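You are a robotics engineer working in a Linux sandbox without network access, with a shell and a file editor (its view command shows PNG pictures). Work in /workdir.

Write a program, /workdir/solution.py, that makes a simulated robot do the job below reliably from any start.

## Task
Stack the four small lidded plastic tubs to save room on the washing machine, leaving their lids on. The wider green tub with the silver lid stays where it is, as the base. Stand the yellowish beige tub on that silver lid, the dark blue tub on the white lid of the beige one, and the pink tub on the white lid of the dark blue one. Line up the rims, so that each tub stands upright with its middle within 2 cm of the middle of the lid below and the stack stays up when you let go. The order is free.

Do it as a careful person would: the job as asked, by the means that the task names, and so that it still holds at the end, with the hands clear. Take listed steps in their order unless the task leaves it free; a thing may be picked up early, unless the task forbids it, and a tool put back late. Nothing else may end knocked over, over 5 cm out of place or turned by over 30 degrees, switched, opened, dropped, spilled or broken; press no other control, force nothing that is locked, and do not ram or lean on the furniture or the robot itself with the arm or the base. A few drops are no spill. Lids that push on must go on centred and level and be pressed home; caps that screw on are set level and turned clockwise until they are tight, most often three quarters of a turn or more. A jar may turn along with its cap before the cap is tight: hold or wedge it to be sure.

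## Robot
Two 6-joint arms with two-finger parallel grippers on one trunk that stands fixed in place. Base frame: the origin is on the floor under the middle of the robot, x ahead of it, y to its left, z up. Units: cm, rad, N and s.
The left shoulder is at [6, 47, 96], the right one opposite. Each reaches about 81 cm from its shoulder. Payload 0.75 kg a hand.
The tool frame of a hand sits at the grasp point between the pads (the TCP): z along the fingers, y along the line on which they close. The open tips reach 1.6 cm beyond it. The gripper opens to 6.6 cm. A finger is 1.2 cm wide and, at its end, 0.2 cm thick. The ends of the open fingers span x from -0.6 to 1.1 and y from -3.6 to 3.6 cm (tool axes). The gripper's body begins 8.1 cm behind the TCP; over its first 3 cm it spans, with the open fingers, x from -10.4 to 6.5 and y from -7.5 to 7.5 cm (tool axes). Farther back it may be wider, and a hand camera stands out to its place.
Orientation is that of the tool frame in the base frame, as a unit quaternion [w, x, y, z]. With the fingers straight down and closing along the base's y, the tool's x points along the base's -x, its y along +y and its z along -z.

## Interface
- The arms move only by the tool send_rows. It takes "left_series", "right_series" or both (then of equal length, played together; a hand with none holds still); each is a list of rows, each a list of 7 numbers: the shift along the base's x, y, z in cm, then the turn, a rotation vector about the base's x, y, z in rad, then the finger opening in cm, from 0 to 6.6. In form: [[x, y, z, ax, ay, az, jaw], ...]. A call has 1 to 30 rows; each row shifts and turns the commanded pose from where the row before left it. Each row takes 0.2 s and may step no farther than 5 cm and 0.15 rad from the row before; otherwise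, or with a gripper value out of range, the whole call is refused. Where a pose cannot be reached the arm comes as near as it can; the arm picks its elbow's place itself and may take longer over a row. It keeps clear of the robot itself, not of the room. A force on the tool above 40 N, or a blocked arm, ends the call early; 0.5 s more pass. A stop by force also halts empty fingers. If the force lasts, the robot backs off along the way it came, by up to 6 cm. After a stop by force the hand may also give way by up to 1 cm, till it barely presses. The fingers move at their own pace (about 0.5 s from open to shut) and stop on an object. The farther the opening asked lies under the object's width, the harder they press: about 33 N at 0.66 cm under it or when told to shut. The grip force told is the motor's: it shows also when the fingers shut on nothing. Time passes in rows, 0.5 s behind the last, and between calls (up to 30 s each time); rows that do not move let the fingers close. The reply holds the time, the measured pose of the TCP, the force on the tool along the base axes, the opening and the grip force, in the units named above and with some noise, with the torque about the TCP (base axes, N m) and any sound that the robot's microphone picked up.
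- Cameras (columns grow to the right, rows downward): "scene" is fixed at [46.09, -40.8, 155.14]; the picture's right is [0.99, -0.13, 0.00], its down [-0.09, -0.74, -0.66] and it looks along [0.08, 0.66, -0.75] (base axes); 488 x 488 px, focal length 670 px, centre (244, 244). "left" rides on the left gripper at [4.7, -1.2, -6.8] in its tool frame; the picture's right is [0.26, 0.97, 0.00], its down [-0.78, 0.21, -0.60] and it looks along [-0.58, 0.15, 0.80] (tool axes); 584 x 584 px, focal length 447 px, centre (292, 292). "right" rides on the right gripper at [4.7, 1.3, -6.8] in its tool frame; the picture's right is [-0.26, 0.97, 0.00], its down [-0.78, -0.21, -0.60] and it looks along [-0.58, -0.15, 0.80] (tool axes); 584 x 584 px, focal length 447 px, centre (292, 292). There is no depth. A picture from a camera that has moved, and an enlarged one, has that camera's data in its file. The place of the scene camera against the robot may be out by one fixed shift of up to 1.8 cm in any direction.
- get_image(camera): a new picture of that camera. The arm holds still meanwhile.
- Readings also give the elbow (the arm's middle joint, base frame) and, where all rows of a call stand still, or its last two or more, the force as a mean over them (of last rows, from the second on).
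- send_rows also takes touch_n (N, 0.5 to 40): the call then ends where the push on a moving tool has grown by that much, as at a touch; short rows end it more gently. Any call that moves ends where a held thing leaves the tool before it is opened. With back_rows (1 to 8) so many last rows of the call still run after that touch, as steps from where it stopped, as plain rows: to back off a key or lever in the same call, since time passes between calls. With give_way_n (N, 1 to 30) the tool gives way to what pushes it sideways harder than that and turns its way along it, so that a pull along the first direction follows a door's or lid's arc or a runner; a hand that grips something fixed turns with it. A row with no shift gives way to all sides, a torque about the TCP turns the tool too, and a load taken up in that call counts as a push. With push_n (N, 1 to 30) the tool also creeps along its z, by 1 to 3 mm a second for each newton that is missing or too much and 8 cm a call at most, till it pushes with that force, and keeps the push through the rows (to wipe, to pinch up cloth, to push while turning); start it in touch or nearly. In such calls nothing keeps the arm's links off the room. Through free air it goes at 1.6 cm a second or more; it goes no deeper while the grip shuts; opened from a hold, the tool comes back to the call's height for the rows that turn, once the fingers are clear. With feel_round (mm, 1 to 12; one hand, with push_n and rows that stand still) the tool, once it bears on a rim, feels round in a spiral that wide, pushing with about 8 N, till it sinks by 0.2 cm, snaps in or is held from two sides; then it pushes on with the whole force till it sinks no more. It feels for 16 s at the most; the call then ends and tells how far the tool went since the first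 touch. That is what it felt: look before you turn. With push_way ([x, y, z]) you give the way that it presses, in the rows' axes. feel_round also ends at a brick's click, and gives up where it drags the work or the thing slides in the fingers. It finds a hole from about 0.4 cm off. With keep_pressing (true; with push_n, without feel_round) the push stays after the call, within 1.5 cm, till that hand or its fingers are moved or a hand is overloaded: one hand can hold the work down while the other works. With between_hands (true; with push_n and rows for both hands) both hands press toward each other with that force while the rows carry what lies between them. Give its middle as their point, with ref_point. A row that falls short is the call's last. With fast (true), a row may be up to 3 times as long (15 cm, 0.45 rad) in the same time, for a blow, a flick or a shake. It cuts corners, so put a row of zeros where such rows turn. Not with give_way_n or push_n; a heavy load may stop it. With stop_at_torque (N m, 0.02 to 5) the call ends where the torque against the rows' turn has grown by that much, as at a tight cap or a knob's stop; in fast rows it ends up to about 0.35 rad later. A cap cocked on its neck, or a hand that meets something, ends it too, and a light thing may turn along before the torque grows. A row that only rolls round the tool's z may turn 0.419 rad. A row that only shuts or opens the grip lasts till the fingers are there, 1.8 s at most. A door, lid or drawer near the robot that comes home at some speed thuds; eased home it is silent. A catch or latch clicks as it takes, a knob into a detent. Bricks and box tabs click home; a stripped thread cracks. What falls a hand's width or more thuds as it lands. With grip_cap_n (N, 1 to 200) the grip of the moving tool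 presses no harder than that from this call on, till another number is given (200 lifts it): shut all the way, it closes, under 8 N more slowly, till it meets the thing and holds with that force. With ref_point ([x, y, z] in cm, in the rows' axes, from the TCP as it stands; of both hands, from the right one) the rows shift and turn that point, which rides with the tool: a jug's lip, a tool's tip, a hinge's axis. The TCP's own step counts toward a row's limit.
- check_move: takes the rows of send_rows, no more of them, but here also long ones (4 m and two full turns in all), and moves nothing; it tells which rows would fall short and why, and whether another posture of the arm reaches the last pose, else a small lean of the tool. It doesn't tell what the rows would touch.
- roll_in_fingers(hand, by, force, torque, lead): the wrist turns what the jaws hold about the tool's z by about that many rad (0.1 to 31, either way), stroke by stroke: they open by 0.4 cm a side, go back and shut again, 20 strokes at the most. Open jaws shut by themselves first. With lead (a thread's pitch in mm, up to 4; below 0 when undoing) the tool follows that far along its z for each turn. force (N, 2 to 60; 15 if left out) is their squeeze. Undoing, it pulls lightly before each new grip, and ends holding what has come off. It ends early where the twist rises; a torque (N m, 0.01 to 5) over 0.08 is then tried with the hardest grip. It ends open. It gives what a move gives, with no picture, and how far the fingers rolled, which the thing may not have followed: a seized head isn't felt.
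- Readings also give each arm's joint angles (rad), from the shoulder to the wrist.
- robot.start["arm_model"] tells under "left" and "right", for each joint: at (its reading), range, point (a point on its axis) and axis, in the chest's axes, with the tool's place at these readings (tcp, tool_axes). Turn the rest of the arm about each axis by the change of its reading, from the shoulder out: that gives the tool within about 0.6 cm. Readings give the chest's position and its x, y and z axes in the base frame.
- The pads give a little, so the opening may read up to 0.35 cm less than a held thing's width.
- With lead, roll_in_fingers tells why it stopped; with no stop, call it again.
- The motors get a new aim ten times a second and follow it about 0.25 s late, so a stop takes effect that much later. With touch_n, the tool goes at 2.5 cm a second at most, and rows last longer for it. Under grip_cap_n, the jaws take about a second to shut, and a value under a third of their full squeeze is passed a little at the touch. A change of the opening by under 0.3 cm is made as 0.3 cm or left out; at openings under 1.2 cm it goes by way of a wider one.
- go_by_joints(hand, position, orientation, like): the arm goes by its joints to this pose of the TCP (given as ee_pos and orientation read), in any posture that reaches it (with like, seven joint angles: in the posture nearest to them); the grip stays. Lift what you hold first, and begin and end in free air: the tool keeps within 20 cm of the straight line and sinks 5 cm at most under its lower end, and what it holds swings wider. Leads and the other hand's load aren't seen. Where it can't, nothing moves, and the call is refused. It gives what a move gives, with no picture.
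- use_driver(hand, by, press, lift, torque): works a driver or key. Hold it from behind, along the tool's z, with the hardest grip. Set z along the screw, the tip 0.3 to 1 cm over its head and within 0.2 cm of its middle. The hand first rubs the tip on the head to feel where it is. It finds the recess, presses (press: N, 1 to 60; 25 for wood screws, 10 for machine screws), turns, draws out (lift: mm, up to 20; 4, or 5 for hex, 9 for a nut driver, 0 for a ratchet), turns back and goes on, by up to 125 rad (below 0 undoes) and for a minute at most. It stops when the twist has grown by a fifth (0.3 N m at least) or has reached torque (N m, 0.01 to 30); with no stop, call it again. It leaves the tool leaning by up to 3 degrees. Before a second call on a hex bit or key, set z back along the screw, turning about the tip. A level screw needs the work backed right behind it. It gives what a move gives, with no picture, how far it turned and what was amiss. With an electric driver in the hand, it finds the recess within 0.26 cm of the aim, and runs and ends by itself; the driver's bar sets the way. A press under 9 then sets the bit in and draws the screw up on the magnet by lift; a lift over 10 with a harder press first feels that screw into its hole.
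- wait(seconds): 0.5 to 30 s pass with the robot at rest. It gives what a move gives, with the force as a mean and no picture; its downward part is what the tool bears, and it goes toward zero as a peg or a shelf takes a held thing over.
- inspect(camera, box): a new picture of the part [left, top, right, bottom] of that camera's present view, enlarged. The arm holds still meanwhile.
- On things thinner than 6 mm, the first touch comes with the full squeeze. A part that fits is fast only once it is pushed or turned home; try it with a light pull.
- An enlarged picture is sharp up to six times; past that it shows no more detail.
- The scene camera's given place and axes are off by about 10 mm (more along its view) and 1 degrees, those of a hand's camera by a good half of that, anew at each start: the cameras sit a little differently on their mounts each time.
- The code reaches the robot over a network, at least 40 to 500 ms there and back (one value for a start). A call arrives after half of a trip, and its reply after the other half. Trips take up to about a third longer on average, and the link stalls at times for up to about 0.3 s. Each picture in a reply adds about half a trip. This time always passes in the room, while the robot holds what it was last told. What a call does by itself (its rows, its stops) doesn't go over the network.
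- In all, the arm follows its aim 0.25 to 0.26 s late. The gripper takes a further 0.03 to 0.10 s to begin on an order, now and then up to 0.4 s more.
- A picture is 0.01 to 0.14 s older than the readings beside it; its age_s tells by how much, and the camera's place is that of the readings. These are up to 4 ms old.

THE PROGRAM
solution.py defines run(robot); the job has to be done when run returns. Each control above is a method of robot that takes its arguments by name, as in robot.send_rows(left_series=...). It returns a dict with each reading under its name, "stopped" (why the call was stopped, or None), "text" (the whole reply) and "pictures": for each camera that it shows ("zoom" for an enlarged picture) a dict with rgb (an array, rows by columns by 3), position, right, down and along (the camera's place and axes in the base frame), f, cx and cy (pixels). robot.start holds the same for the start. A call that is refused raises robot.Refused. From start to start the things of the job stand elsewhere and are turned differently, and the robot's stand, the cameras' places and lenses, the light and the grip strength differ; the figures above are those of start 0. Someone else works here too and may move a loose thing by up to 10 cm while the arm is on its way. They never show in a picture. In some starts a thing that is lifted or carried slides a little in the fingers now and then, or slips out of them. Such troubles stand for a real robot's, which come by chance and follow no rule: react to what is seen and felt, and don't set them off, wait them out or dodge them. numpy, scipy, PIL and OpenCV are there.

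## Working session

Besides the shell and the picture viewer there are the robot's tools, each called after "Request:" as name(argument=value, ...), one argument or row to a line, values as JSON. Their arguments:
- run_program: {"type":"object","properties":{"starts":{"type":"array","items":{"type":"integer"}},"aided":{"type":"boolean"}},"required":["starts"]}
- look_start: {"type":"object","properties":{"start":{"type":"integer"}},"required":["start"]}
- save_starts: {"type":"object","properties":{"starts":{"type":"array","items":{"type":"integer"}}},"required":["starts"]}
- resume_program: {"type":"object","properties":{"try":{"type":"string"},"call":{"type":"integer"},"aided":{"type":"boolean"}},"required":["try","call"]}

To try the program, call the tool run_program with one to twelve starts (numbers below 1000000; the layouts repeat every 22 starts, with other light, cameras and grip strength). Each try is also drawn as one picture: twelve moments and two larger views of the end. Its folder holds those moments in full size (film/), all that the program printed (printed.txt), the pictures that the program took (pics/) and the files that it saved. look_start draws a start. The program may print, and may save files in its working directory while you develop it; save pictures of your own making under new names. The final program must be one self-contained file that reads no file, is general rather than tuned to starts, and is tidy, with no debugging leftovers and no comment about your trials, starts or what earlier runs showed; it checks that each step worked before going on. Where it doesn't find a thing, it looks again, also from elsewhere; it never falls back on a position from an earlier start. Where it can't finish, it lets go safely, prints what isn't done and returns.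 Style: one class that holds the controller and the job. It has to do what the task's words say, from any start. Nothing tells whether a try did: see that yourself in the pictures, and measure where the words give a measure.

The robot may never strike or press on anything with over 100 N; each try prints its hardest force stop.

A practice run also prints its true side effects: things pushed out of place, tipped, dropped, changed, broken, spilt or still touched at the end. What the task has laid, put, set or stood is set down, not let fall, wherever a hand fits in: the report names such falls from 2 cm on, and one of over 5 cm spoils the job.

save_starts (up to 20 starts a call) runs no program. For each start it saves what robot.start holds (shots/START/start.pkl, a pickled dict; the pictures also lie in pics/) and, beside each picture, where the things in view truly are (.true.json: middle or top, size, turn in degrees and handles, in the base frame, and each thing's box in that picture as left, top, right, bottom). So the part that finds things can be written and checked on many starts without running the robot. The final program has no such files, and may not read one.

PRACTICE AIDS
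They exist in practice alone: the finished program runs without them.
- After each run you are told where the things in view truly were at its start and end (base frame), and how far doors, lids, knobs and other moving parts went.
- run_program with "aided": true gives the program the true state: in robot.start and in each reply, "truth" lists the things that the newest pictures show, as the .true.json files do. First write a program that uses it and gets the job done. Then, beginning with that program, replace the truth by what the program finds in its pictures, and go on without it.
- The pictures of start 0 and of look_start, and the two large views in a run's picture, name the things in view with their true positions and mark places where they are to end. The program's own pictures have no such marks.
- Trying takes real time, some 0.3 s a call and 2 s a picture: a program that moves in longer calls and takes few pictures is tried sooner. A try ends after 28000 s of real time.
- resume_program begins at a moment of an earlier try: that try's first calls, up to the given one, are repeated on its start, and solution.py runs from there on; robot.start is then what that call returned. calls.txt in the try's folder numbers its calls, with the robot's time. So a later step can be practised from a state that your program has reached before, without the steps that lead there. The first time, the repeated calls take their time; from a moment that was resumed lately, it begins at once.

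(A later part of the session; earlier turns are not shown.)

```bash
cd /workdir; sed -n 420,800p dev/main.py
```

```text
        self.staged = dict.fromkeys(TUBS, 0)
        self.room = None

        spreads = {"table": [0, 0, 1.0, 0, 0, 0], "scene": [1.2] * 3 + [0.02] * 3,
                   "wobble": [0] * 6, **dict.fromkeys(TUBS, [0] * 6)}
        for side in SIDES:
            spreads[side + " joints"] = np.radians([0.8, 0.9, 0.9, 2.5, 1.6, 3.0])
            spreads[side + " base"] = [0.4] * 3 + [0.002] * 3
            spreads[side + " tool"] = [0.2] * 3 + [0.005] * 3
            spreads[side] = [0.5] * 3 + [0.008] * 3
        self.part = {key: slice(6 * i, 6 * i + 6) for i, key in enumerate(spreads)}
        self.state = np.zeros(6 * len(spreads))
        self.covariance = np.diag(np.concatenate(list(spreads.values())) ** 2)

    def make_arm(self, side):
        model = self.readings["arm_model"][side]
        points, chest = np.array(model["point"])[JOINTS], np.array(self.readings["chest position"])
        links = np.linalg.norm(np.diff([points[1], points[2], points[4], model["tcp"]], axis=0), axis=1)
        return Record(side=side, chest=chest, points=points, axes=unit(np.array(model["axis"])[JOINTS]),
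                      at=np.array(model["at"])[JOINTS], limits=np.array(model["range"])[JOINTS].T,
                      tcp=np.array(model["tcp"]), tool_axes=Rotation.from_matrix(np.transpose(model["tool_axes"])).as_matrix(),
                      shoulder=chest + points[1], reach=links[0] + links[1] - 0.8, hand=links[2],
                      sag=SAG.copy(), play=PLAY.copy(), going=np.zeros(6), command=None, jaw=OPEN, held=None, mounted=False)

    def other(self, arm):
        return self.arms[SIDES[1 - SIDES.index(arm.side)]]

    def angles(self, arm):
        return np.array(self.readings[arm.side + "_joint angles"])[JOINTS]

    # ------------------------------------------------------------ the filter

    def fixed(self, position, axes=np.eye(3)):
        return Record(position=np.array(position, float), axes=axes, gain=np.zeros((6, len(self.state))))

    def corrected(self, frame, key):
        """The frame shifted and turned, in its own axes, by this part of the state."""
        error = self.state[self.part[key]]
        result = attach(frame, error[:3], turn(error[3:]))
        result.gain[:, self.part[key]] += np.kron(np.eye(2), frame.axes)
        return result

    def reset(self, key, spreads):
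        part = self.part[key]
        self.state[part] = self.covariance[part] = self.covariance[:, part] = 0
        self.loosen(key, spreads)

    def loosen(self, key, spreads):
        self.covariance[self.part[key], self.part[key]] += np.diag(np.square(spreads))

    def update(self, compare, noise, limit):
        """Take in a measurement unless it is too unlikely. compare gives its misfit and gain at the present state."""
        before = self.state.copy()
        for _ in range(3):
            misfit, gain = compare()
            misfit = misfit + gain @ (self.state - before)
            total = gain @ self.covariance @ gain.T + noise
            blend = np.linalg.solve(total, gain @ self.covariance).T
            self.state = before + blend @ misfit
        if misfit @ np.linalg.solve(total, misfit) > limit:
            self.state = before
            return False
        self.covariance = self.covariance - blend @ total @ blend.T
        return True

    def table(self):
        return self.corrected(self.fixed(WASHER_HEIGHT * UP), "table")

    def tool(self, arm, angles=None):
        """Where the tool truly is at these readings of the joints."""
        joints = self.part[arm.side + " joints"]
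        pose = arm_pose(arm, (self.angles(arm) if angles is None else angles) + self.state[joints])
        base = self.corrected(self.fixed(arm.shoulder), arm.side + " base")
        frame = attach(base, pose.position - arm.shoulder, pose.axes)
        frame.gain[:, joints] = pose.gain
        return self.corrected(frame, arm.side + " tool")

    def camera(self, view):
        if view.camera == "scene":
            frame = self.fixed(view.position, view.axes)
        else:
            frame = attach(self.tool(self.arms[view.camera], view.angles), *view.mount)
        return self.corrected(self.corrected(frame, view.camera), "wobble")

    def pose(self, name):
        """A tub's frame: at the middle of its foot, with z toward its lid."""
        tub = self.tubs[name]
        parent = self.tool(tub.holder) if tub.holder else self.table()
        return self.corrected(attach(parent, tub.position, tub.axes), name)

    def foot(self, name):
        return self.pose(name).position

    def top(self, name):
        return self.foot(name) + TUBS[name].height * UP

    def middle(self):
        """The middle of the work: the green tub, else the other tubs, else of what both arms reach."""
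        feet = [self.foot(name) for name in (["green"] if "green" in self.tubs else self.tubs)]
        return np.mean(feet, axis=0) if feet else np.array([58.0, 0.0, WASHER_HEIGHT])

    def stand(self, name, position, spread):
        """Take a tub to stand here: on the table, or on the lid of another that lies at this height."""
        table = self.table().position[2]
        supports = {None: 0.0}
        for other, tub in self.tubs.items():
            if other != name and not tub.holder and np.linalg.norm((self.foot(other) - position)[:2]) < 4.0:
                supports[other] = tub.position[2] + TUBS[other].height
        support = min(supports, key=lambda key: abs(table + supports[key] - position[2]))
        self.tubs[name] = Record(position=np.append(position[:2], supports[support]), axes=np.eye(3),
                                 holder=None, support=support)
        self.reset(name, [spread, spread, 0.04, 0.003, 0.003, 0])

    def hold(self, arm, name):
        tool, pose = self.tool(arm), self.pose(name)
        self.tubs[name] = Record(position=(pose.position - tool.position) @ tool.axes, axes=tool.axes.T @ pose.axes,
                                 holder=arm, support=None)
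        self.reset(name, [0.3, 0.3, 0.3, 0.04, 0.04, 0])
        arm.held = name

    def hold_on(self, arm):
        """The held tub's foot and axis in the tool frame."""
        tool, pose = self.tool(arm), self.pose(arm.held)
        return (pose.position - tool.position) @ tool.axes, pose.axes[:, 2] @ tool.axes

    # ------------------------------------------------------------ seeing

    def look(self, camera):
        """Take a picture and learn from it. Gives its view, which names the tubs seen."""
        if camera != "scene":
            return self.study(camera, self.robot.get_image(camera=camera)["pictures"][camera])
        whole = make_view(self.robot.start["pictures"]["scene"])
        middle = (self.middle() + 6 * UP - whole.position) @ whole.axes
        half = min(24 * whole.f / max(middle[2], 1), whole.centre.min())
        corner = np.clip(project(whole, middle) - half, 0, 2 * (whole.centre - half))
        box = np.round([*corner, *(corner + 2 * half)]).astype(int).tolist()
        return self.study(camera, self.robot.inspect(camera=camera, box=box)["pictures"]["zoom"])

    def study(self, camera, picture):
        view = make_view(picture)
        view.camera, view.seen = camera, set()
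        self.reset("wobble", [0.03] * 3 + [0.002] * 3)
        if camera in self.arms:
            arm = self.arms[camera]
            view.angles = self.angles(arm)
            nominal = arm_pose(arm, view.angles)
            view.mount = (view.position - nominal.position) @ nominal.axes, nominal.axes.T @ view.axes
            if not arm.mounted and not arm.held:
                arm.mounted = self.measure_mount(view)
        free = view.free
        for name in TUBS:
            view.free = self.unhidden(view, name, free)
            outcome = self.track(view, name) if name in self.tubs else False
            view.free = free
            if outcome or (outcome is False and self.search(view, name)):
                view.seen.add(name)
        return view

    def measure_mount(self, view):
        fit = fit_fingers(view, self.readings[view.camera + "_width"], *view.mount)
        if fit is None:
            return False

        def compare():
            mount = self.corrected(self.fixed(*view.mount), view.camera)
            misfit = np.array([fit.position - mount.position, turn_vector(fit.axes @ mount.axes.T)]) @ mount.axes
            return misfit.ravel(), np.kron(np.eye(2), mount.axes.T) @ mount.gain

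        noise = np.linalg.inv(fit.information / 4 + np.eye(6)) + np.diag([0.03 ** 2] * 3 + [0.002 ** 2] * 3)
        return self.update(compare, noise, 60)

    def in_camera(self, view, name):
        camera, pose = self.camera(view), self.pose(name)
        return (pose.position - camera.position) @ camera.axes, pose.axes[:, 2] @ camera.axes

    def unhidden(self, view, name, free):
        """The free pixels, less those of the tubs in front of this one."""
        if name not in self.tubs:
            return free
        free = free.copy()
        poses = {other: self.in_camera(view, other) for other in self.tubs}
        ranges = {other: np.linalg.norm(foot + axis * TUBS[other].height / 2) for other, (foot, axis) in poses.items()}
        for other, pose in poses.items():
            points = tub_outline(other, *pose)[0]
            if ranges[other] < ranges[name] and len(points) > 2:
                hull = cv2.convexHull(np.round(project(view, points)).astype(np.int32))
                cv2.fillConvexPoly(free, hull, 0.0)
        return free

    def compare_tub(self, view, name, fit):
        camera, middle = self.camera(view), attach(self.pose(name), UP * TUBS[name].height / 2)
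        expected = (middle.position - camera.position) @ camera.axes
        misfit = np.concatenate([fit.middle - expected, np.cross(middle.axes[:, 2] @ camera.axes, fit.axis)])
        return misfit, np.kron(np.eye(2), camera.axes.T) @ (middle.gain - attach(camera, expected).gain)

    def take_fit(self, view, name, fit, limit):
        noise = np.linalg.inv(fit.information / 3 + 0.1 * np.eye(6)) + np.diag([0.03 ** 2] * 3 + [0.008 ** 2] * 3)
        noise[:3, :3] += np.outer(fit.middle, fit.middle) * (0.004 + 0.1 * fit.middle[2] / view.f) ** 2
        return self.update(lambda: self.compare_tub(view, name, fit), noise, limit)

    def track(self, view, name):
        """Look for a tub near where it should be. None where this picture would not show it."""
        foot, axis = self.in_camera(view, name)
        points, _, kinds = tub_outline(name, foot, axis)
        if (kinds != LID).sum() < 10 or visible(view, project(view, points[kinds != LID])).mean() < 0.35:
            return None
        gain = self.compare_tub(view, name, Record(middle=foot, axis=axis))[1][:2]
        reach = np.clip(3 * np.sqrt(np.trace(gain @ self.covariance @ gain.T)), 1.0, 7.0)
        fit = fit_tub(view, name, foot, axis, reach)
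        return fit is not None and (self.take_fit(view, name, fit, 30) or self.relocate(view, name, fit))

    def search(self, view, name):
        """Look for a tub that stands anywhere on the table."""
        if name in self.tubs and self.tubs[name].holder:
            return False
        camera = self.camera(view)
        level, axis = self.table().position[2] + TUBS[name].body / 2, UP @ camera.axes
        for ray in colour_blobs(view, name):
            middle = ray * (level - camera.position[2]) / min(ray @ axis, -0.02)
            position = camera.position + camera.axes @ middle
            if min(np.linalg.norm(position - arm.shoulder) for arm in self.arms.values()) < 100 and position[0] > 25:
                fit = fit_tub(view, name, middle - axis * TUBS[name].body / 2, axis, 2.5)
                if fit and self.relocate(view, name, fit):
                    return True
        return False

    def relocate(self, view, name, fit):
        """Take a clear fit for a tub that has moved on the table or in the fingers."""
        if fit.score < 0.6 or fit.edges < 0.78 or fit.seen < 0.45:
            return False
        before = self.state.copy(), self.covariance.copy(), dict(self.tubs)
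        if name in self.tubs and self.tubs[name].holder:
            self.loosen(name, [1.0, 1.0, 1.0, 0.3, 0.3, 0])
        else:
            camera = self.camera(view)
            self.stand(name, camera.position + camera.axes @ (fit.middle - fit.axis * TUBS[name].height / 2), 10.0)
        if self.take_fit(view, name, fit, 20):
            return True
        self.state, self.covariance, self.tubs = before
        return False

    def confirm(self, name, *cameras):
        """Look with one camera after the other till one shows the tub."""
        if not any(name in self.look(camera).seen for camera in cameras):
            raise Setback(f"the {name} tub is not where it was")

    def map_room(self, views):
        """Find what else stands about: the space that shows against bare surface in none of the views."""
        corner = np.round(np.append(self.foot("green")[:2] - (40, 50), self.table().position[2] + 1))
        cells = corner + np.moveaxis(np.indices((70, 100, 32)), 0, -1)
        witnesses, clear = np.zeros(cells.shape[:3]), np.zeros(cells.shape[:3], bool)
        for view in views:
            camera = self.camera(view)
            points = (cells - camera.position) @ camera.axes
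            pixels = project(view, points)
            seen = visible(view, pixels) & (points[..., 2] > 3)
            witnesses += seen & (sample(view.shade.astype(np.float32), pixels) > 0.45)
            clear |= seen & (sample(bare_map(view), pixels) > 0.99)
        solid = (witnesses >= 2) & ~clear
        for name in self.tubs:
            solid[np.linalg.norm((cells - self.foot(name))[..., :2], axis=-1) < TUBS[name].radius + 3] = False
        solid = ndimage.binary_opening(solid, np.ones((3, 3, 3)))
        for level in range(1, solid.shape[2]):
            solid[..., level] &= ndimage.binary_dilation(solid[..., level - 1])
        feet = np.array([self.foot(name)[:2] for name in self.tubs])
        within = ((cells[..., 0, :2] >= feet.min(axis=0) - 0.5) & (cells[..., 0, :2] <= feet.max(axis=0) + 0.5)).all(-1)
        self.room = Record(corner=corner, distance=ndimage.distance_transform_edt(~solid) - 0.7, solid=solid,
                           spots=cells[::2, ::2, 0, :2][within[::2, ::2]])

    # ------------------------------------------------------------ moving

    def call(self, control, **arguments):
        reply = getattr(self.robot, control)(**arguments)
        self.readings.update(reply)
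        return reply

    def take_command(self, arm):
        """Give the arm a known command where it stands."""
        command = self.angles(arm) - trail(arm, self.angles(arm), 0)
        command[FOREARM] = 0
        pose = arm_pose(arm, command)
        x, y, z, w = Rotation.from_matrix(pose.axes).as_quat()
        self.call("go_by_joints", hand=arm.side, position=pose.position.tolist(), orientation=[w, x, y, z],
                  like=np.insert(command, 2, 0).tolist())
        arm.command = command

    def solve(self, arm, angles, point, position, up, rounds=3):
        """Readings that bring a point of the tool to a position, with a direction of the tool pointing up.

        The forearm is never rolled, so the hand always points away from its shoulder."""
        joints = self.part[arm.side + " joints"]
        for _ in range(rounds):
            frame = attach(self.tool(arm, angles), point)
            misfit = np.concatenate([position - frame.position, 30 * np.cross(frame.axes @ up, UP)[:2],
                                     [-2 * angles[ROLL]]])
            rows = np.vstack([frame.gain[:3, joints], 30 * frame.gain[3:5, joints], 2 * np.eye(6)[ROLL]])
            rows[:, FOREARM] = 0
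            step = np.linalg.solve(rows.T @ rows + 0.3 * np.eye(6), rows.T @ misfit)
            if angles[ELBOW] + step[ELBOW] < LEAST_ELBOW:
                bend = np.eye(6)[ELBOW] * (LEAST_ELBOW - angles[ELBOW])
                misfit = misfit - rows @ bend
                rows[:, ELBOW] = 0
                step = np.linalg.solve(rows.T @ rows + 0.3 * np.eye(6), rows.T @ misfit) + bend
            angles = np.clip(angles + step * min(1, 0.3 / max(np.abs(step).max(), 1e-9)), *arm.limits)
        return angles

    def move(self, arm, waypoints, up, point=TCP, pace=2.0, free=True):
        """Take a point of the tool along straight lines; up is reached at the first waypoint."""
        if arm.command is None:
            self.take_command(arm)
        path = [self.angles(arm)]
        frame = attach(self.tool(arm), point)
        position, way = frame.position, UP @ frame.axes
        for waypoint in waypoints:
            count = int(max(np.linalg.norm(waypoint - position) / pace, np.linalg.norm(up - way) / 0.07)) + 1
            for share in np.arange(1, count + 1) / count:
                path.append(self.solve(arm, path[-1], point, position + share * (waypoint - position),
                                       unit(way + share * (up - way))))
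            position, way = waypoint, up
        self.follow(arm, in_turns(path, pace / 30), free)

    def follow(self, arm, path, free):
        """Run the joints through these readings, with the command ahead of each by what its friction takes."""
        commands, aim, going, load = [arm.command], path[0], arm.going, np.zeros(6)
        moved = np.zeros(6, bool)
        for angles in path[1:]:
            moves = np.abs(angles - aim) > 0.0007
            moved, going = moved | moves, np.where(moves, np.sign(angles - aim), going)
            last_load, load = load, np.where(moves | (PLAY < 0.005), going, 0)
            if (load != last_load)[[SHOULDER, ELBOW]].any():
                settle = int(angles[ELBOW] < STRETCHED_ELBOW)
                commands += [commands[-1]] * settle + [aim - trail(arm, aim, load)] * (1 + settle)
            aim = np.where(moves, angles, aim)
            commands.append(aim - trail(arm, aim, load))
        commands = [arm.command] + [command * (np.arange(6) != FOREARM) for command in commands[1:]]
        poses = [arm_pose(arm, command) for command in commands]
        rows = []
        for a, b in zip(poses, poses[1:] + poses[-1:]):
            step = np.concatenate([b.position - a.position, turn_vector(b.axes @ a.axes.T)])
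            count = int(max(np.linalg.norm(step[:3]) / 4.8, np.linalg.norm(step[3:]) / 0.14)) + 1
            rows += [[*(step / count).tolist(), arm.jaw]] * count
        self.loosen(arm.side + " joints", 0.0005 + 0.004 * np.minimum(np.abs(path[-1] - path[0]), 0.5))
        self.send(arm, rows)
        if free:
            surprise = np.clip(self.angles(arm) - aim, -0.015, 0.015) * moved
            play = np.clip(arm.play - 0.25 * going * surprise * (going != arm.going), 0.4 * PLAY, 2 * PLAY)
            arm.sag, arm.play = arm.sag + 0.8 * surprise + going * (play - arm.play), play
        arm.command, arm.going = commands[-1], going

    def send(self, arm, rows):
        for first in range(0, len(rows), 30):
            reply = self.call("send_rows", grip_cap_n=SQUEEZE, **{arm.side + "_series": rows[first:first + 30]})
            if reply["stopped"]:
                arm.command = self.angles(arm) if "now the measured one" in reply["stopped"] else None
                raise Setback(f"the {arm.side} arm was {reply['stopped']}")

    def set_jaw(self, arm, opening):
        arm.jaw = opening
        self.send(arm, [[0, 0, 0, 0, 0, 0, opening]] * 3)

    def lookout(self, arm, target, distance=30.0):
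        """A place between the shoulder and the target from which the hand camera overlooks it."""
        span = np.linalg.norm((target - arm.shoulder)[:2])
        ground = arm.shoulder * (1, 1, 0) + outward(arm, target) * np.clip(span - distance, 24, 48)
        return ground + UP * (self.table().position[2] + 24)

    def park(self, arm):
        spot = self.lookout(arm, self.middle())
        if np.linalg.norm(self.tool(arm).position - spot) > 3 or self.tool(arm).axes[2, 0] > -0.25:
            self.move(arm, [spot], upward(0.4))

    # ------------------------------------------------------------ planning

    def slack(self, arm, positions, tilt):
        """By how much the farthest of these places of the TCP lies within reach."""
        span = np.linalg.norm((positions - arm.shoulder)[..., :2], axis=-1) - arm.hand * np.sin(tilt)
        return arm.reach - np.hypot(span, positions[..., 2] - arm.shoulder[2] + arm.hand * np.cos(tilt)).max()

    def clearance(self, points, ignore):
        """How near these points come to the other things."""
        cells = np.round(points - self.room.corner).astype(int).reshape(-1, 3)
```

```bash
cd /workdir; sed -n 800,1200p dev/main.py; cat dev/tail.py; cat dev/build.sh; ls runs dev
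```

```text
        cells = np.round(points - self.room.corner).astype(int).reshape(-1, 3)
        least = self.room.distance[tuple(np.clip(cells, 0, np.array(self.room.distance.shape) - 1).T)].min()
        for name in set(self.tubs) - {ignore}:
            offset = points - self.foot(name)
            beside = np.linalg.norm(offset[..., :2], axis=-1) - TUBS[name].radius
            least = min(least, np.maximum(beside, offset[..., 2] - TUBS[name].height).min())
        return least

    def swept(self, arm, waypoints, tilt):
        """The points that the gripper passes through as its TCP follows the waypoints."""
        positions = along_path(waypoints, 2.5)
        ahead = outward(arm, positions)[:, None]
        x, y, z = self.gripper.T[..., None]
        return (positions[:, None] + ahead * (z * np.sin(tilt) - x * np.cos(tilt)) + np.cross(UP, ahead) * y
                - UP * (x * np.sin(tilt) + z * np.cos(tilt)))

    def way_in(self, arm, grip):
        """Waypoints from above and behind a grip to the grip."""
        behind = grip - STAND_OFF * outward(arm, grip)
        return [behind + HOVER * UP, behind, grip]

    def plan_leg(self, name, start, goal):
        """The least risky arm, tilt and carrying height to take a tub's foot from start to goal."""
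        tub, best = TUBS[name], Record(risk=np.inf)
        ring = tub.radius * np.array([[np.cos(a), np.sin(a), 0] for a in np.arange(0, 6.2, 0.52)])
        for height in max(start[2], goal[2]) + np.arange(2.2, 26, 2):
            carry = np.array([np.append(start[:2], height), np.append(goal[:2], height)])
            if self.clearance(along_path(carry, 1.5)[:, None] + ring, name) > 1.2:
                break
        for arm in self.arms.values():
            ways = [self.way_in(arm, foot + tub.grip * UP) for foot in (start, goal)]
            waypoints = np.array([*ways[0], *(carry + tub.grip * UP), *ways[1][::-1]])
            for tilt in TILTS:
                slack = self.slack(arm, waypoints, tilt)
                risk = 1 + ((tilt - 0.7) / 0.45) ** 4 + 0.15 * max(4 - slack, 0) + 3 * max(-slack, 0)
                if slack > -0.6 and risk < best.risk:
                    risk += 1.5 * max(1.8 - self.clearance(self.swept(arm, waypoints, tilt), name), 0) ** 2
                    if risk < best.risk:
                        best = Record(risk=risk, arm=arm, tilt=tilt, height=height, goal=goal, base=None)
        return best

    def free_spots(self, name):
        """Places on the table, among those of the tubs, with room for this one."""
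        spots = [np.append(spot, self.table().position[2]) for spot in self.room.spots]
        return [spot for spot in spots if self.clearance(spot + UP * np.array([[1.0], [4.0]]), name) > 6.0]

    def plan(self, name, base):
        """The next leg of a tub's way onto its base: straight there, or to a spot from which that is easier."""
        start = self.foot(name)
        best = self.plan_leg(name, start, self.top(base)) if base else Record(risk=np.inf)
        best.base, least = base, best.risk - self.staged[name]
        for spot in self.free_spots(name) if least > 2.5 else ():
            onward = self.plan_leg(name, spot, self.top(base)).risk if base else 0.0
            if onward + 1 < least:
                leg = self.plan_leg(name, start, spot)
                if leg.risk + onward < least:
                    best, least = leg, leg.risk + onward
        if best.risk > 12:
            raise Setback(f"no safe way to take the {name} tub")
        return best

    # ------------------------------------------------------------ the job

    def survey(self):
        """Look over the top with all cameras, farther about while a tub is missing, and map the other things."""
        views = []
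        for swings in ((-0.2, 0.18), (-0.55, 0.55)):
            for arm in self.arms.values():
                tool = self.tool(arm)
                self.move(arm, [tool.position + UP * max(WASHER_HEIGHT + 27 - tool.position[2], 0)], UP @ tool.axes)
                for swing in swings:
                    aim = arm.shoulder + turn(UP * swing * -np.sign(arm.shoulder[1])) @ (self.middle() - arm.shoulder)
                    self.move(arm, [self.lookout(arm, aim, 33.0) + 5 * UP], upward(0.1))
                    views.append(self.look(arm.side))
                self.park(arm)
                views.append(self.look(arm.side))
            missing = set(TUBS).difference(*(view.seen for view in views))
            views.append(self.look("scene"))
            if not missing:
                self.map_room(views)
                return
        raise Setback(f"cannot find the {' and the '.join(sorted(missing))} tub")

    def offset(self, name, base):
        """How far a tub stands from the middle of the lid of base; endless if it does not stand on it."""
        on_base = name in self.tubs and base in self.tubs and self.tubs[name].support == base
        return np.linalg.norm((self.foot(name) - self.foot(base))[:2]) if on_base else np.inf

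    def uppermost(self, name):
        above = [other for other, tub in self.tubs.items() if tub.support == name]
        return self.uppermost(above[0]) if above else name

    def next_transfer(self):
        """The tub to take next and its base (None to clear it out of the way), or None when all is stacked."""
        for base, name in zip(TUBS, list(TUBS)[1:]):
            if self.offset(name, base) > LINED_UP:
                for blocker in (self.uppermost(name), self.uppermost(base)):
                    if blocker not in (name, base):
                        return blocker, None
                return name, base
        return None

    def pick(self, arm, name, tilt):
        """Bring the open fingers round the tub from behind, steered by the hand camera, and shut them."""
        up, planned, watcher = upward(tilt), self.foot(name), self.other(arm).side
        lift = TUBS[name].grip * UP

        def aim(back):
            if np.linalg.norm(self.foot(name) - planned) > 2.0:
                raise Setback(f"the {name} tub has been moved")
            grip = self.foot(name) + lift
            axes = self.tool(arm, self.solve(arm, self.angles(arm), TCP, grip, up, 8)).axes
            return grip - back * unit(np.cross(axes[:, 1], UP)), axes[:, 1]

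        self.move(arm, self.way_in(arm, planned + lift)[:1], up)
        if name not in self.look(watcher).seen | self.look(arm.side).seen:
            self.confirm(name, "scene")
        for back, sideways, along in ((STAND_OFF, 0.5, 1.0), (2.5, 0.12, 0.5), (0.0, 0.2, 0.35)):
            for _ in range(4):
                self.move(arm, [aim(back)[0]], up, pace=0.7)
                self.loosen(name, [0.15, 0.15, 0, 0, 0, 0])
                self.confirm(name, arm.side, watcher)
                position, across = aim(back)
                miss = position - self.tool(arm).position
                if abs(miss @ across) < sideways and np.linalg.norm(miss) < along:
                    break
        if np.linalg.norm(miss) > 1.0:
            raise Setback(f"the fingers do not get round the {name} tub")
        self.set_jaw(arm, 0.0)
        self.hold(arm, name)
        self.check_hold(arm)

    def check_hold(self, arm):
        if self.readings[arm.side + "_width"] < 4.5:
            raise Setback(f"the {arm.held} tub is not in the fingers")
        self.loosen(arm.held, [0.05, 0.05, 0.05, 0.01, 0.01, 0])
        self.confirm(arm.held, arm.side, self.other(arm).side)

    def bring(self, arm, waypoints, **manner):
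        """Take the held tub's foot along the waypoints, upright."""
        foot, axis = self.hold_on(arm)
        self.move(arm, waypoints, axis, foot, **manner)

    def carry(self, arm, leg):
        name, start = arm.held, self.foot(arm.held)
        self.bring(arm, [np.append(start[:2], min(start[2] + 2, leg.height))], pace=0.7)
        self.check_hold(arm)
        goal = self.top(leg.base) if leg.base else leg.goal
        self.bring(arm, [np.append(start[:2], leg.height), np.append(goal[:2], leg.height)])
        self.check_hold(arm)

    def set_down(self, arm, leg):
        """Line the held tub up under the other hand's camera, lower it till it stands, and let go."""
        name, watcher = arm.held, self.other(arm).side
        for attempt in range(6):
            seen = self.look(watcher).seen
            if leg.base and leg.base not in seen:
                self.confirm(leg.base, "scene")
            goal = self.top(leg.base) if leg.base else leg.goal
            miss = goal - self.foot(name)
            if np.linalg.norm(miss[:2]) > 3.0:
                raise Setback(f"the {name} tub does not get over its place")
            if attempt and np.linalg.norm(miss[:2]) < 0.25 and miss[2] > -2.0:
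                break
            self.bring(arm, [goal + 1.4 * UP], pace=1.0)
        self.check_hold(arm)
        for press in (0.2, 0.5, 0.8):
            self.bring(arm, [goal - press * UP], pace=0.3, free=False)
            self.loosen(name, [0.1, 0.1, 0.1, 0.02, 0.02, 0])
            self.look(watcher)
            if self.foot(name)[2] - goal[2] < 0.15:
                break
        self.let_go(arm)

    def let_go(self, arm):
        name, foot = arm.held, self.foot(arm.held)
        self.set_jaw(arm, OPEN)
        arm.held = None
        self.stand(name, foot, 0.5)
        self.back_out(arm)

    def back_out(self, arm):
        """Draw the open fingers back from what is between them, and up."""
        tool = self.tool(arm)
        behind = tool.position - STAND_OFF * unit(np.cross(tool.axes[:, 1], UP))
        self.move(arm, [behind + 0.5 * UP], UP @ tool.axes, pace=0.7)
        self.move(arm, [behind + HOVER * UP], UP @ tool.axes)

    def inspect(self):
        """Look at all tubs from both sides, with the hands out of the way."""
        for arm in self.arms.values():
            self.park(arm)
        if set(TUBS).difference(*(self.look(side).seen for side in SIDES)):
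            self.survey()

    def transfer(self, name, base):
        leg = self.plan(name, base)
        self.pick(leg.arm, name, leg.tilt)
        back = Record(goal=self.foot(name), base=None, height=leg.height)
        self.staged[name] += leg.base is None
        for way in (leg, leg, leg, back, back):
            try:
                self.carry(leg.arm, way)
                return self.set_down(leg.arm, way)
            except Setback as setback:
                if not leg.arm.held or self.readings[leg.arm.side + "_width"] < 4.5:
                    raise
                print(f"Setback: {setback}.")

    def recover(self):
        for arm in self.arms.values():
            if arm.held:
                if self.readings[arm.side + "_width"] > 4.5:
                    raise RuntimeError("holding")
                name, foot = arm.held, self.foot(arm.held)
                arm.held = None
                self.stand(name, foot * (1, 1, 0), 5.0)
                self.set_jaw(arm, OPEN)
            if np.linalg.norm(self.tool(arm).position - self.lookout(arm, self.middle())) > 10:
                self.back_out(arm)

    def run(self):
        self.survey()
        for _ in range(MOST_TRANSFERS):
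            transfer = self.next_transfer()
            if transfer is None:
                break
            try:
                self.transfer(*transfer)
            except Setback as setback:
                print(f"Setback: {setback}.")
                self.recover()
            self.inspect()
        for base, name in zip(TUBS, list(TUBS)[1:]):
            print(f"{name} on {base}: {self.offset(name, base):.2f} cm off")


def run(robot):
    TubStacker(robot).run()


# ================= development tail =================
import pickle as _pk, traceback as _tb, time as _time
_N={'green':'clay mask','beige':'body butter','blue':'night cream','pink':'sugar scrub'}
class _Rec:
    def __init__(s,robot):
        s._r=robot; s.start=robot.start; s.Refused=robot.Refused; s.log=[('start',{},robot.start)]; s.lines=[]; s.truth={}
        s.note(robot.start)
    def note(s,rep):
        s.fresh={t['name']:t for t in rep.get('truth',[]) or []}; s.truth.update(s.fresh)
    def say(s,*a): s.lines.append('[%d] '%(len(s.log)-1)+' '.join(str(x) for x in a))
    def __getattr__(s,name):
        f=getattr(s._r,name)
        def g(**k):
            try: rep=f(**k)
            except Exception as e:
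                s.log.append((name,k,{'refused':str(e)})); s.say('REFUSED',name,e); raise
            s.log.append((name,k,rep)); s.note(rep)
            if rep.get('stopped'): s.say('STOP',rep['stopped'],'|',[l for l in rep['text'].split('\n') if not l.startswith(('left_','right_','chest','left j','right j','stopped'))])
            return rep
        return g
def _r(v,n=2): return np.round(np.asarray(v,float),n).tolist()
class _Dbg(TubStacker):
    def study(s,camera,picture):
        s._fits=[]
        v=super().study(camera,picture); out=[]
        for n in v.seen:
            p=s.pose(n); T=s.robot.fresh; a,b=T.get(_N[n]+' jar'),T.get(_N[n]+' lid'); e=''
            if b: e=' e'+str(_r(p.position+p.axes[:,2]*(TUBS[n].height-0.7)-b['centre'],1))+(' tilt%s'%b['tilt'] if b['tilt'] else '')
            out.append(f"{n}{_r(p.position,1)}{e}")
        s.robot.say('look',camera,'; '.join(sorted(out)),'|',' '.join(s._fits))
        for a in s.arms.values():
            if a.held and a.held in v.seen:
                f,ax=s.hold_on(a); s.robot.say('    hold',_r(f+ax*TUBS[a.held].grip),'tilt',_r(np.degrees(np.arctan2(-ax[0],-ax[2])),1),'side',_r(np.degrees(ax[1]),1),'lean',_r(np.degrees(s.pose(a.held).axes[:2,2]),1),'w',s.readings[a.side+'_width'])
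        return v
    def take_fit(s,view,name,fit,limit):
        m=s.compare_tub(view,name,fit)[0]
        ok=super().take_fit(view,name,fit,limit)
        s._fits.append('%s%s(%.2f %.2f %.2f d%.2f a%.1f)'%('' if ok else 'REJ:',name[:2]+('*' if limit<25 else ''),fit.score,fit.edges,fit.seen,np.linalg.norm(m[:3]),np.degrees(np.linalg.norm(m[3:]))))
        return ok
    def measure_mount(s,view):
        ok=super().measure_mount(view); s.robot.say('mount',view.camera,ok,_r(s.state[s.part[view.camera]],3)); return ok
    def move(s,arm,waypoints,up,point=TCP,*a,**k):
        try: super().move(arm,waypoints,up,point,*a,**k)
        finally:
            f=attach(s.tool(arm),point); d=f.position-waypoints[-1]; o=outward(arm,f.position)
            s.robot.say('move',arm.side,'t',s.readings['t'],_r(waypoints[-1],1),'err(rad,lat,z)',_r([d@o,d@np.cross(UP,o),d[2]]),'lean',_r(np.degrees((f.axes@up)[:2]),1),'q',_r(s.angles(arm)),'F',s.readings[arm.side+'_force'],'w',s.readings[arm.side+'_width'])
    def set_jaw(s,arm,o):
        super().set_jaw(arm,o); s.robot.say('jaw',arm.side,o,s.readings[arm.side+'_width'],s.readings[arm.side+'_gripper_force'],'F',s.readings[arm.side+'_force'])
    def plan(s,name,base):
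        t=_time.time(); l=super().plan(name,base)
        s.robot.say('PLAN',name,base,'->',l.base,l.arm.side,'tilt',_r(np.degrees(l.tilt),0),'risk',_r(l.risk),'goal',_r(l.goal,1),'h',_r(l.height,1),'cpu',_r(_time.time()-t,1)); return l
    def recover(s,*a,**k):
        s.robot.say('RECOVER',_tb.format_exc().strip().split('\n')[-1]); return super().recover(*a,**k)
def run(robot):
    r=_Rec(robot); job=_Dbg(r)
    try: job.run()
    except Exception: r.say(_tb.format_exc()); print(_tb.format_exc()[-600:])
    finally:
        for a in job.arms.values(): r.say('lag',a.side,_r(np.degrees([a.sag,a.play])),'joints',_r(np.degrees(job.state[job.part[a.side+' joints']]),1))
        open('trace.txt','w').write('\n'.join(r.lines)+'\n'); _pk.dump(r.log,open('log.pkl','wb'))
    return job
cat /workdir/dev/main.py /workdir/dev/tail.py > /workdir/solution.py
dev:
a.png
build.sh
common.py
draw.py
exp1.py
explib.py
fing.py
grip.png
kin.py
main.py
obs.pkl
obs2.pkl
replay.py
sheet.py
sheet0.png
sheet1.png
sheetL.png
t1.py
t10.py
t11.py
t12.py
t13.py
t2.py
t3.py
t4.py
t5.py
t6.py
t7.py
t8.py
t9.py
tail.py
vis.py

runs:
003_start0
004_start10
004_start32
004_start54
005_start10
006_start0
006_start10
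006_start32
006_start54
007_start0
007_start10
007_start14
007_start6
```

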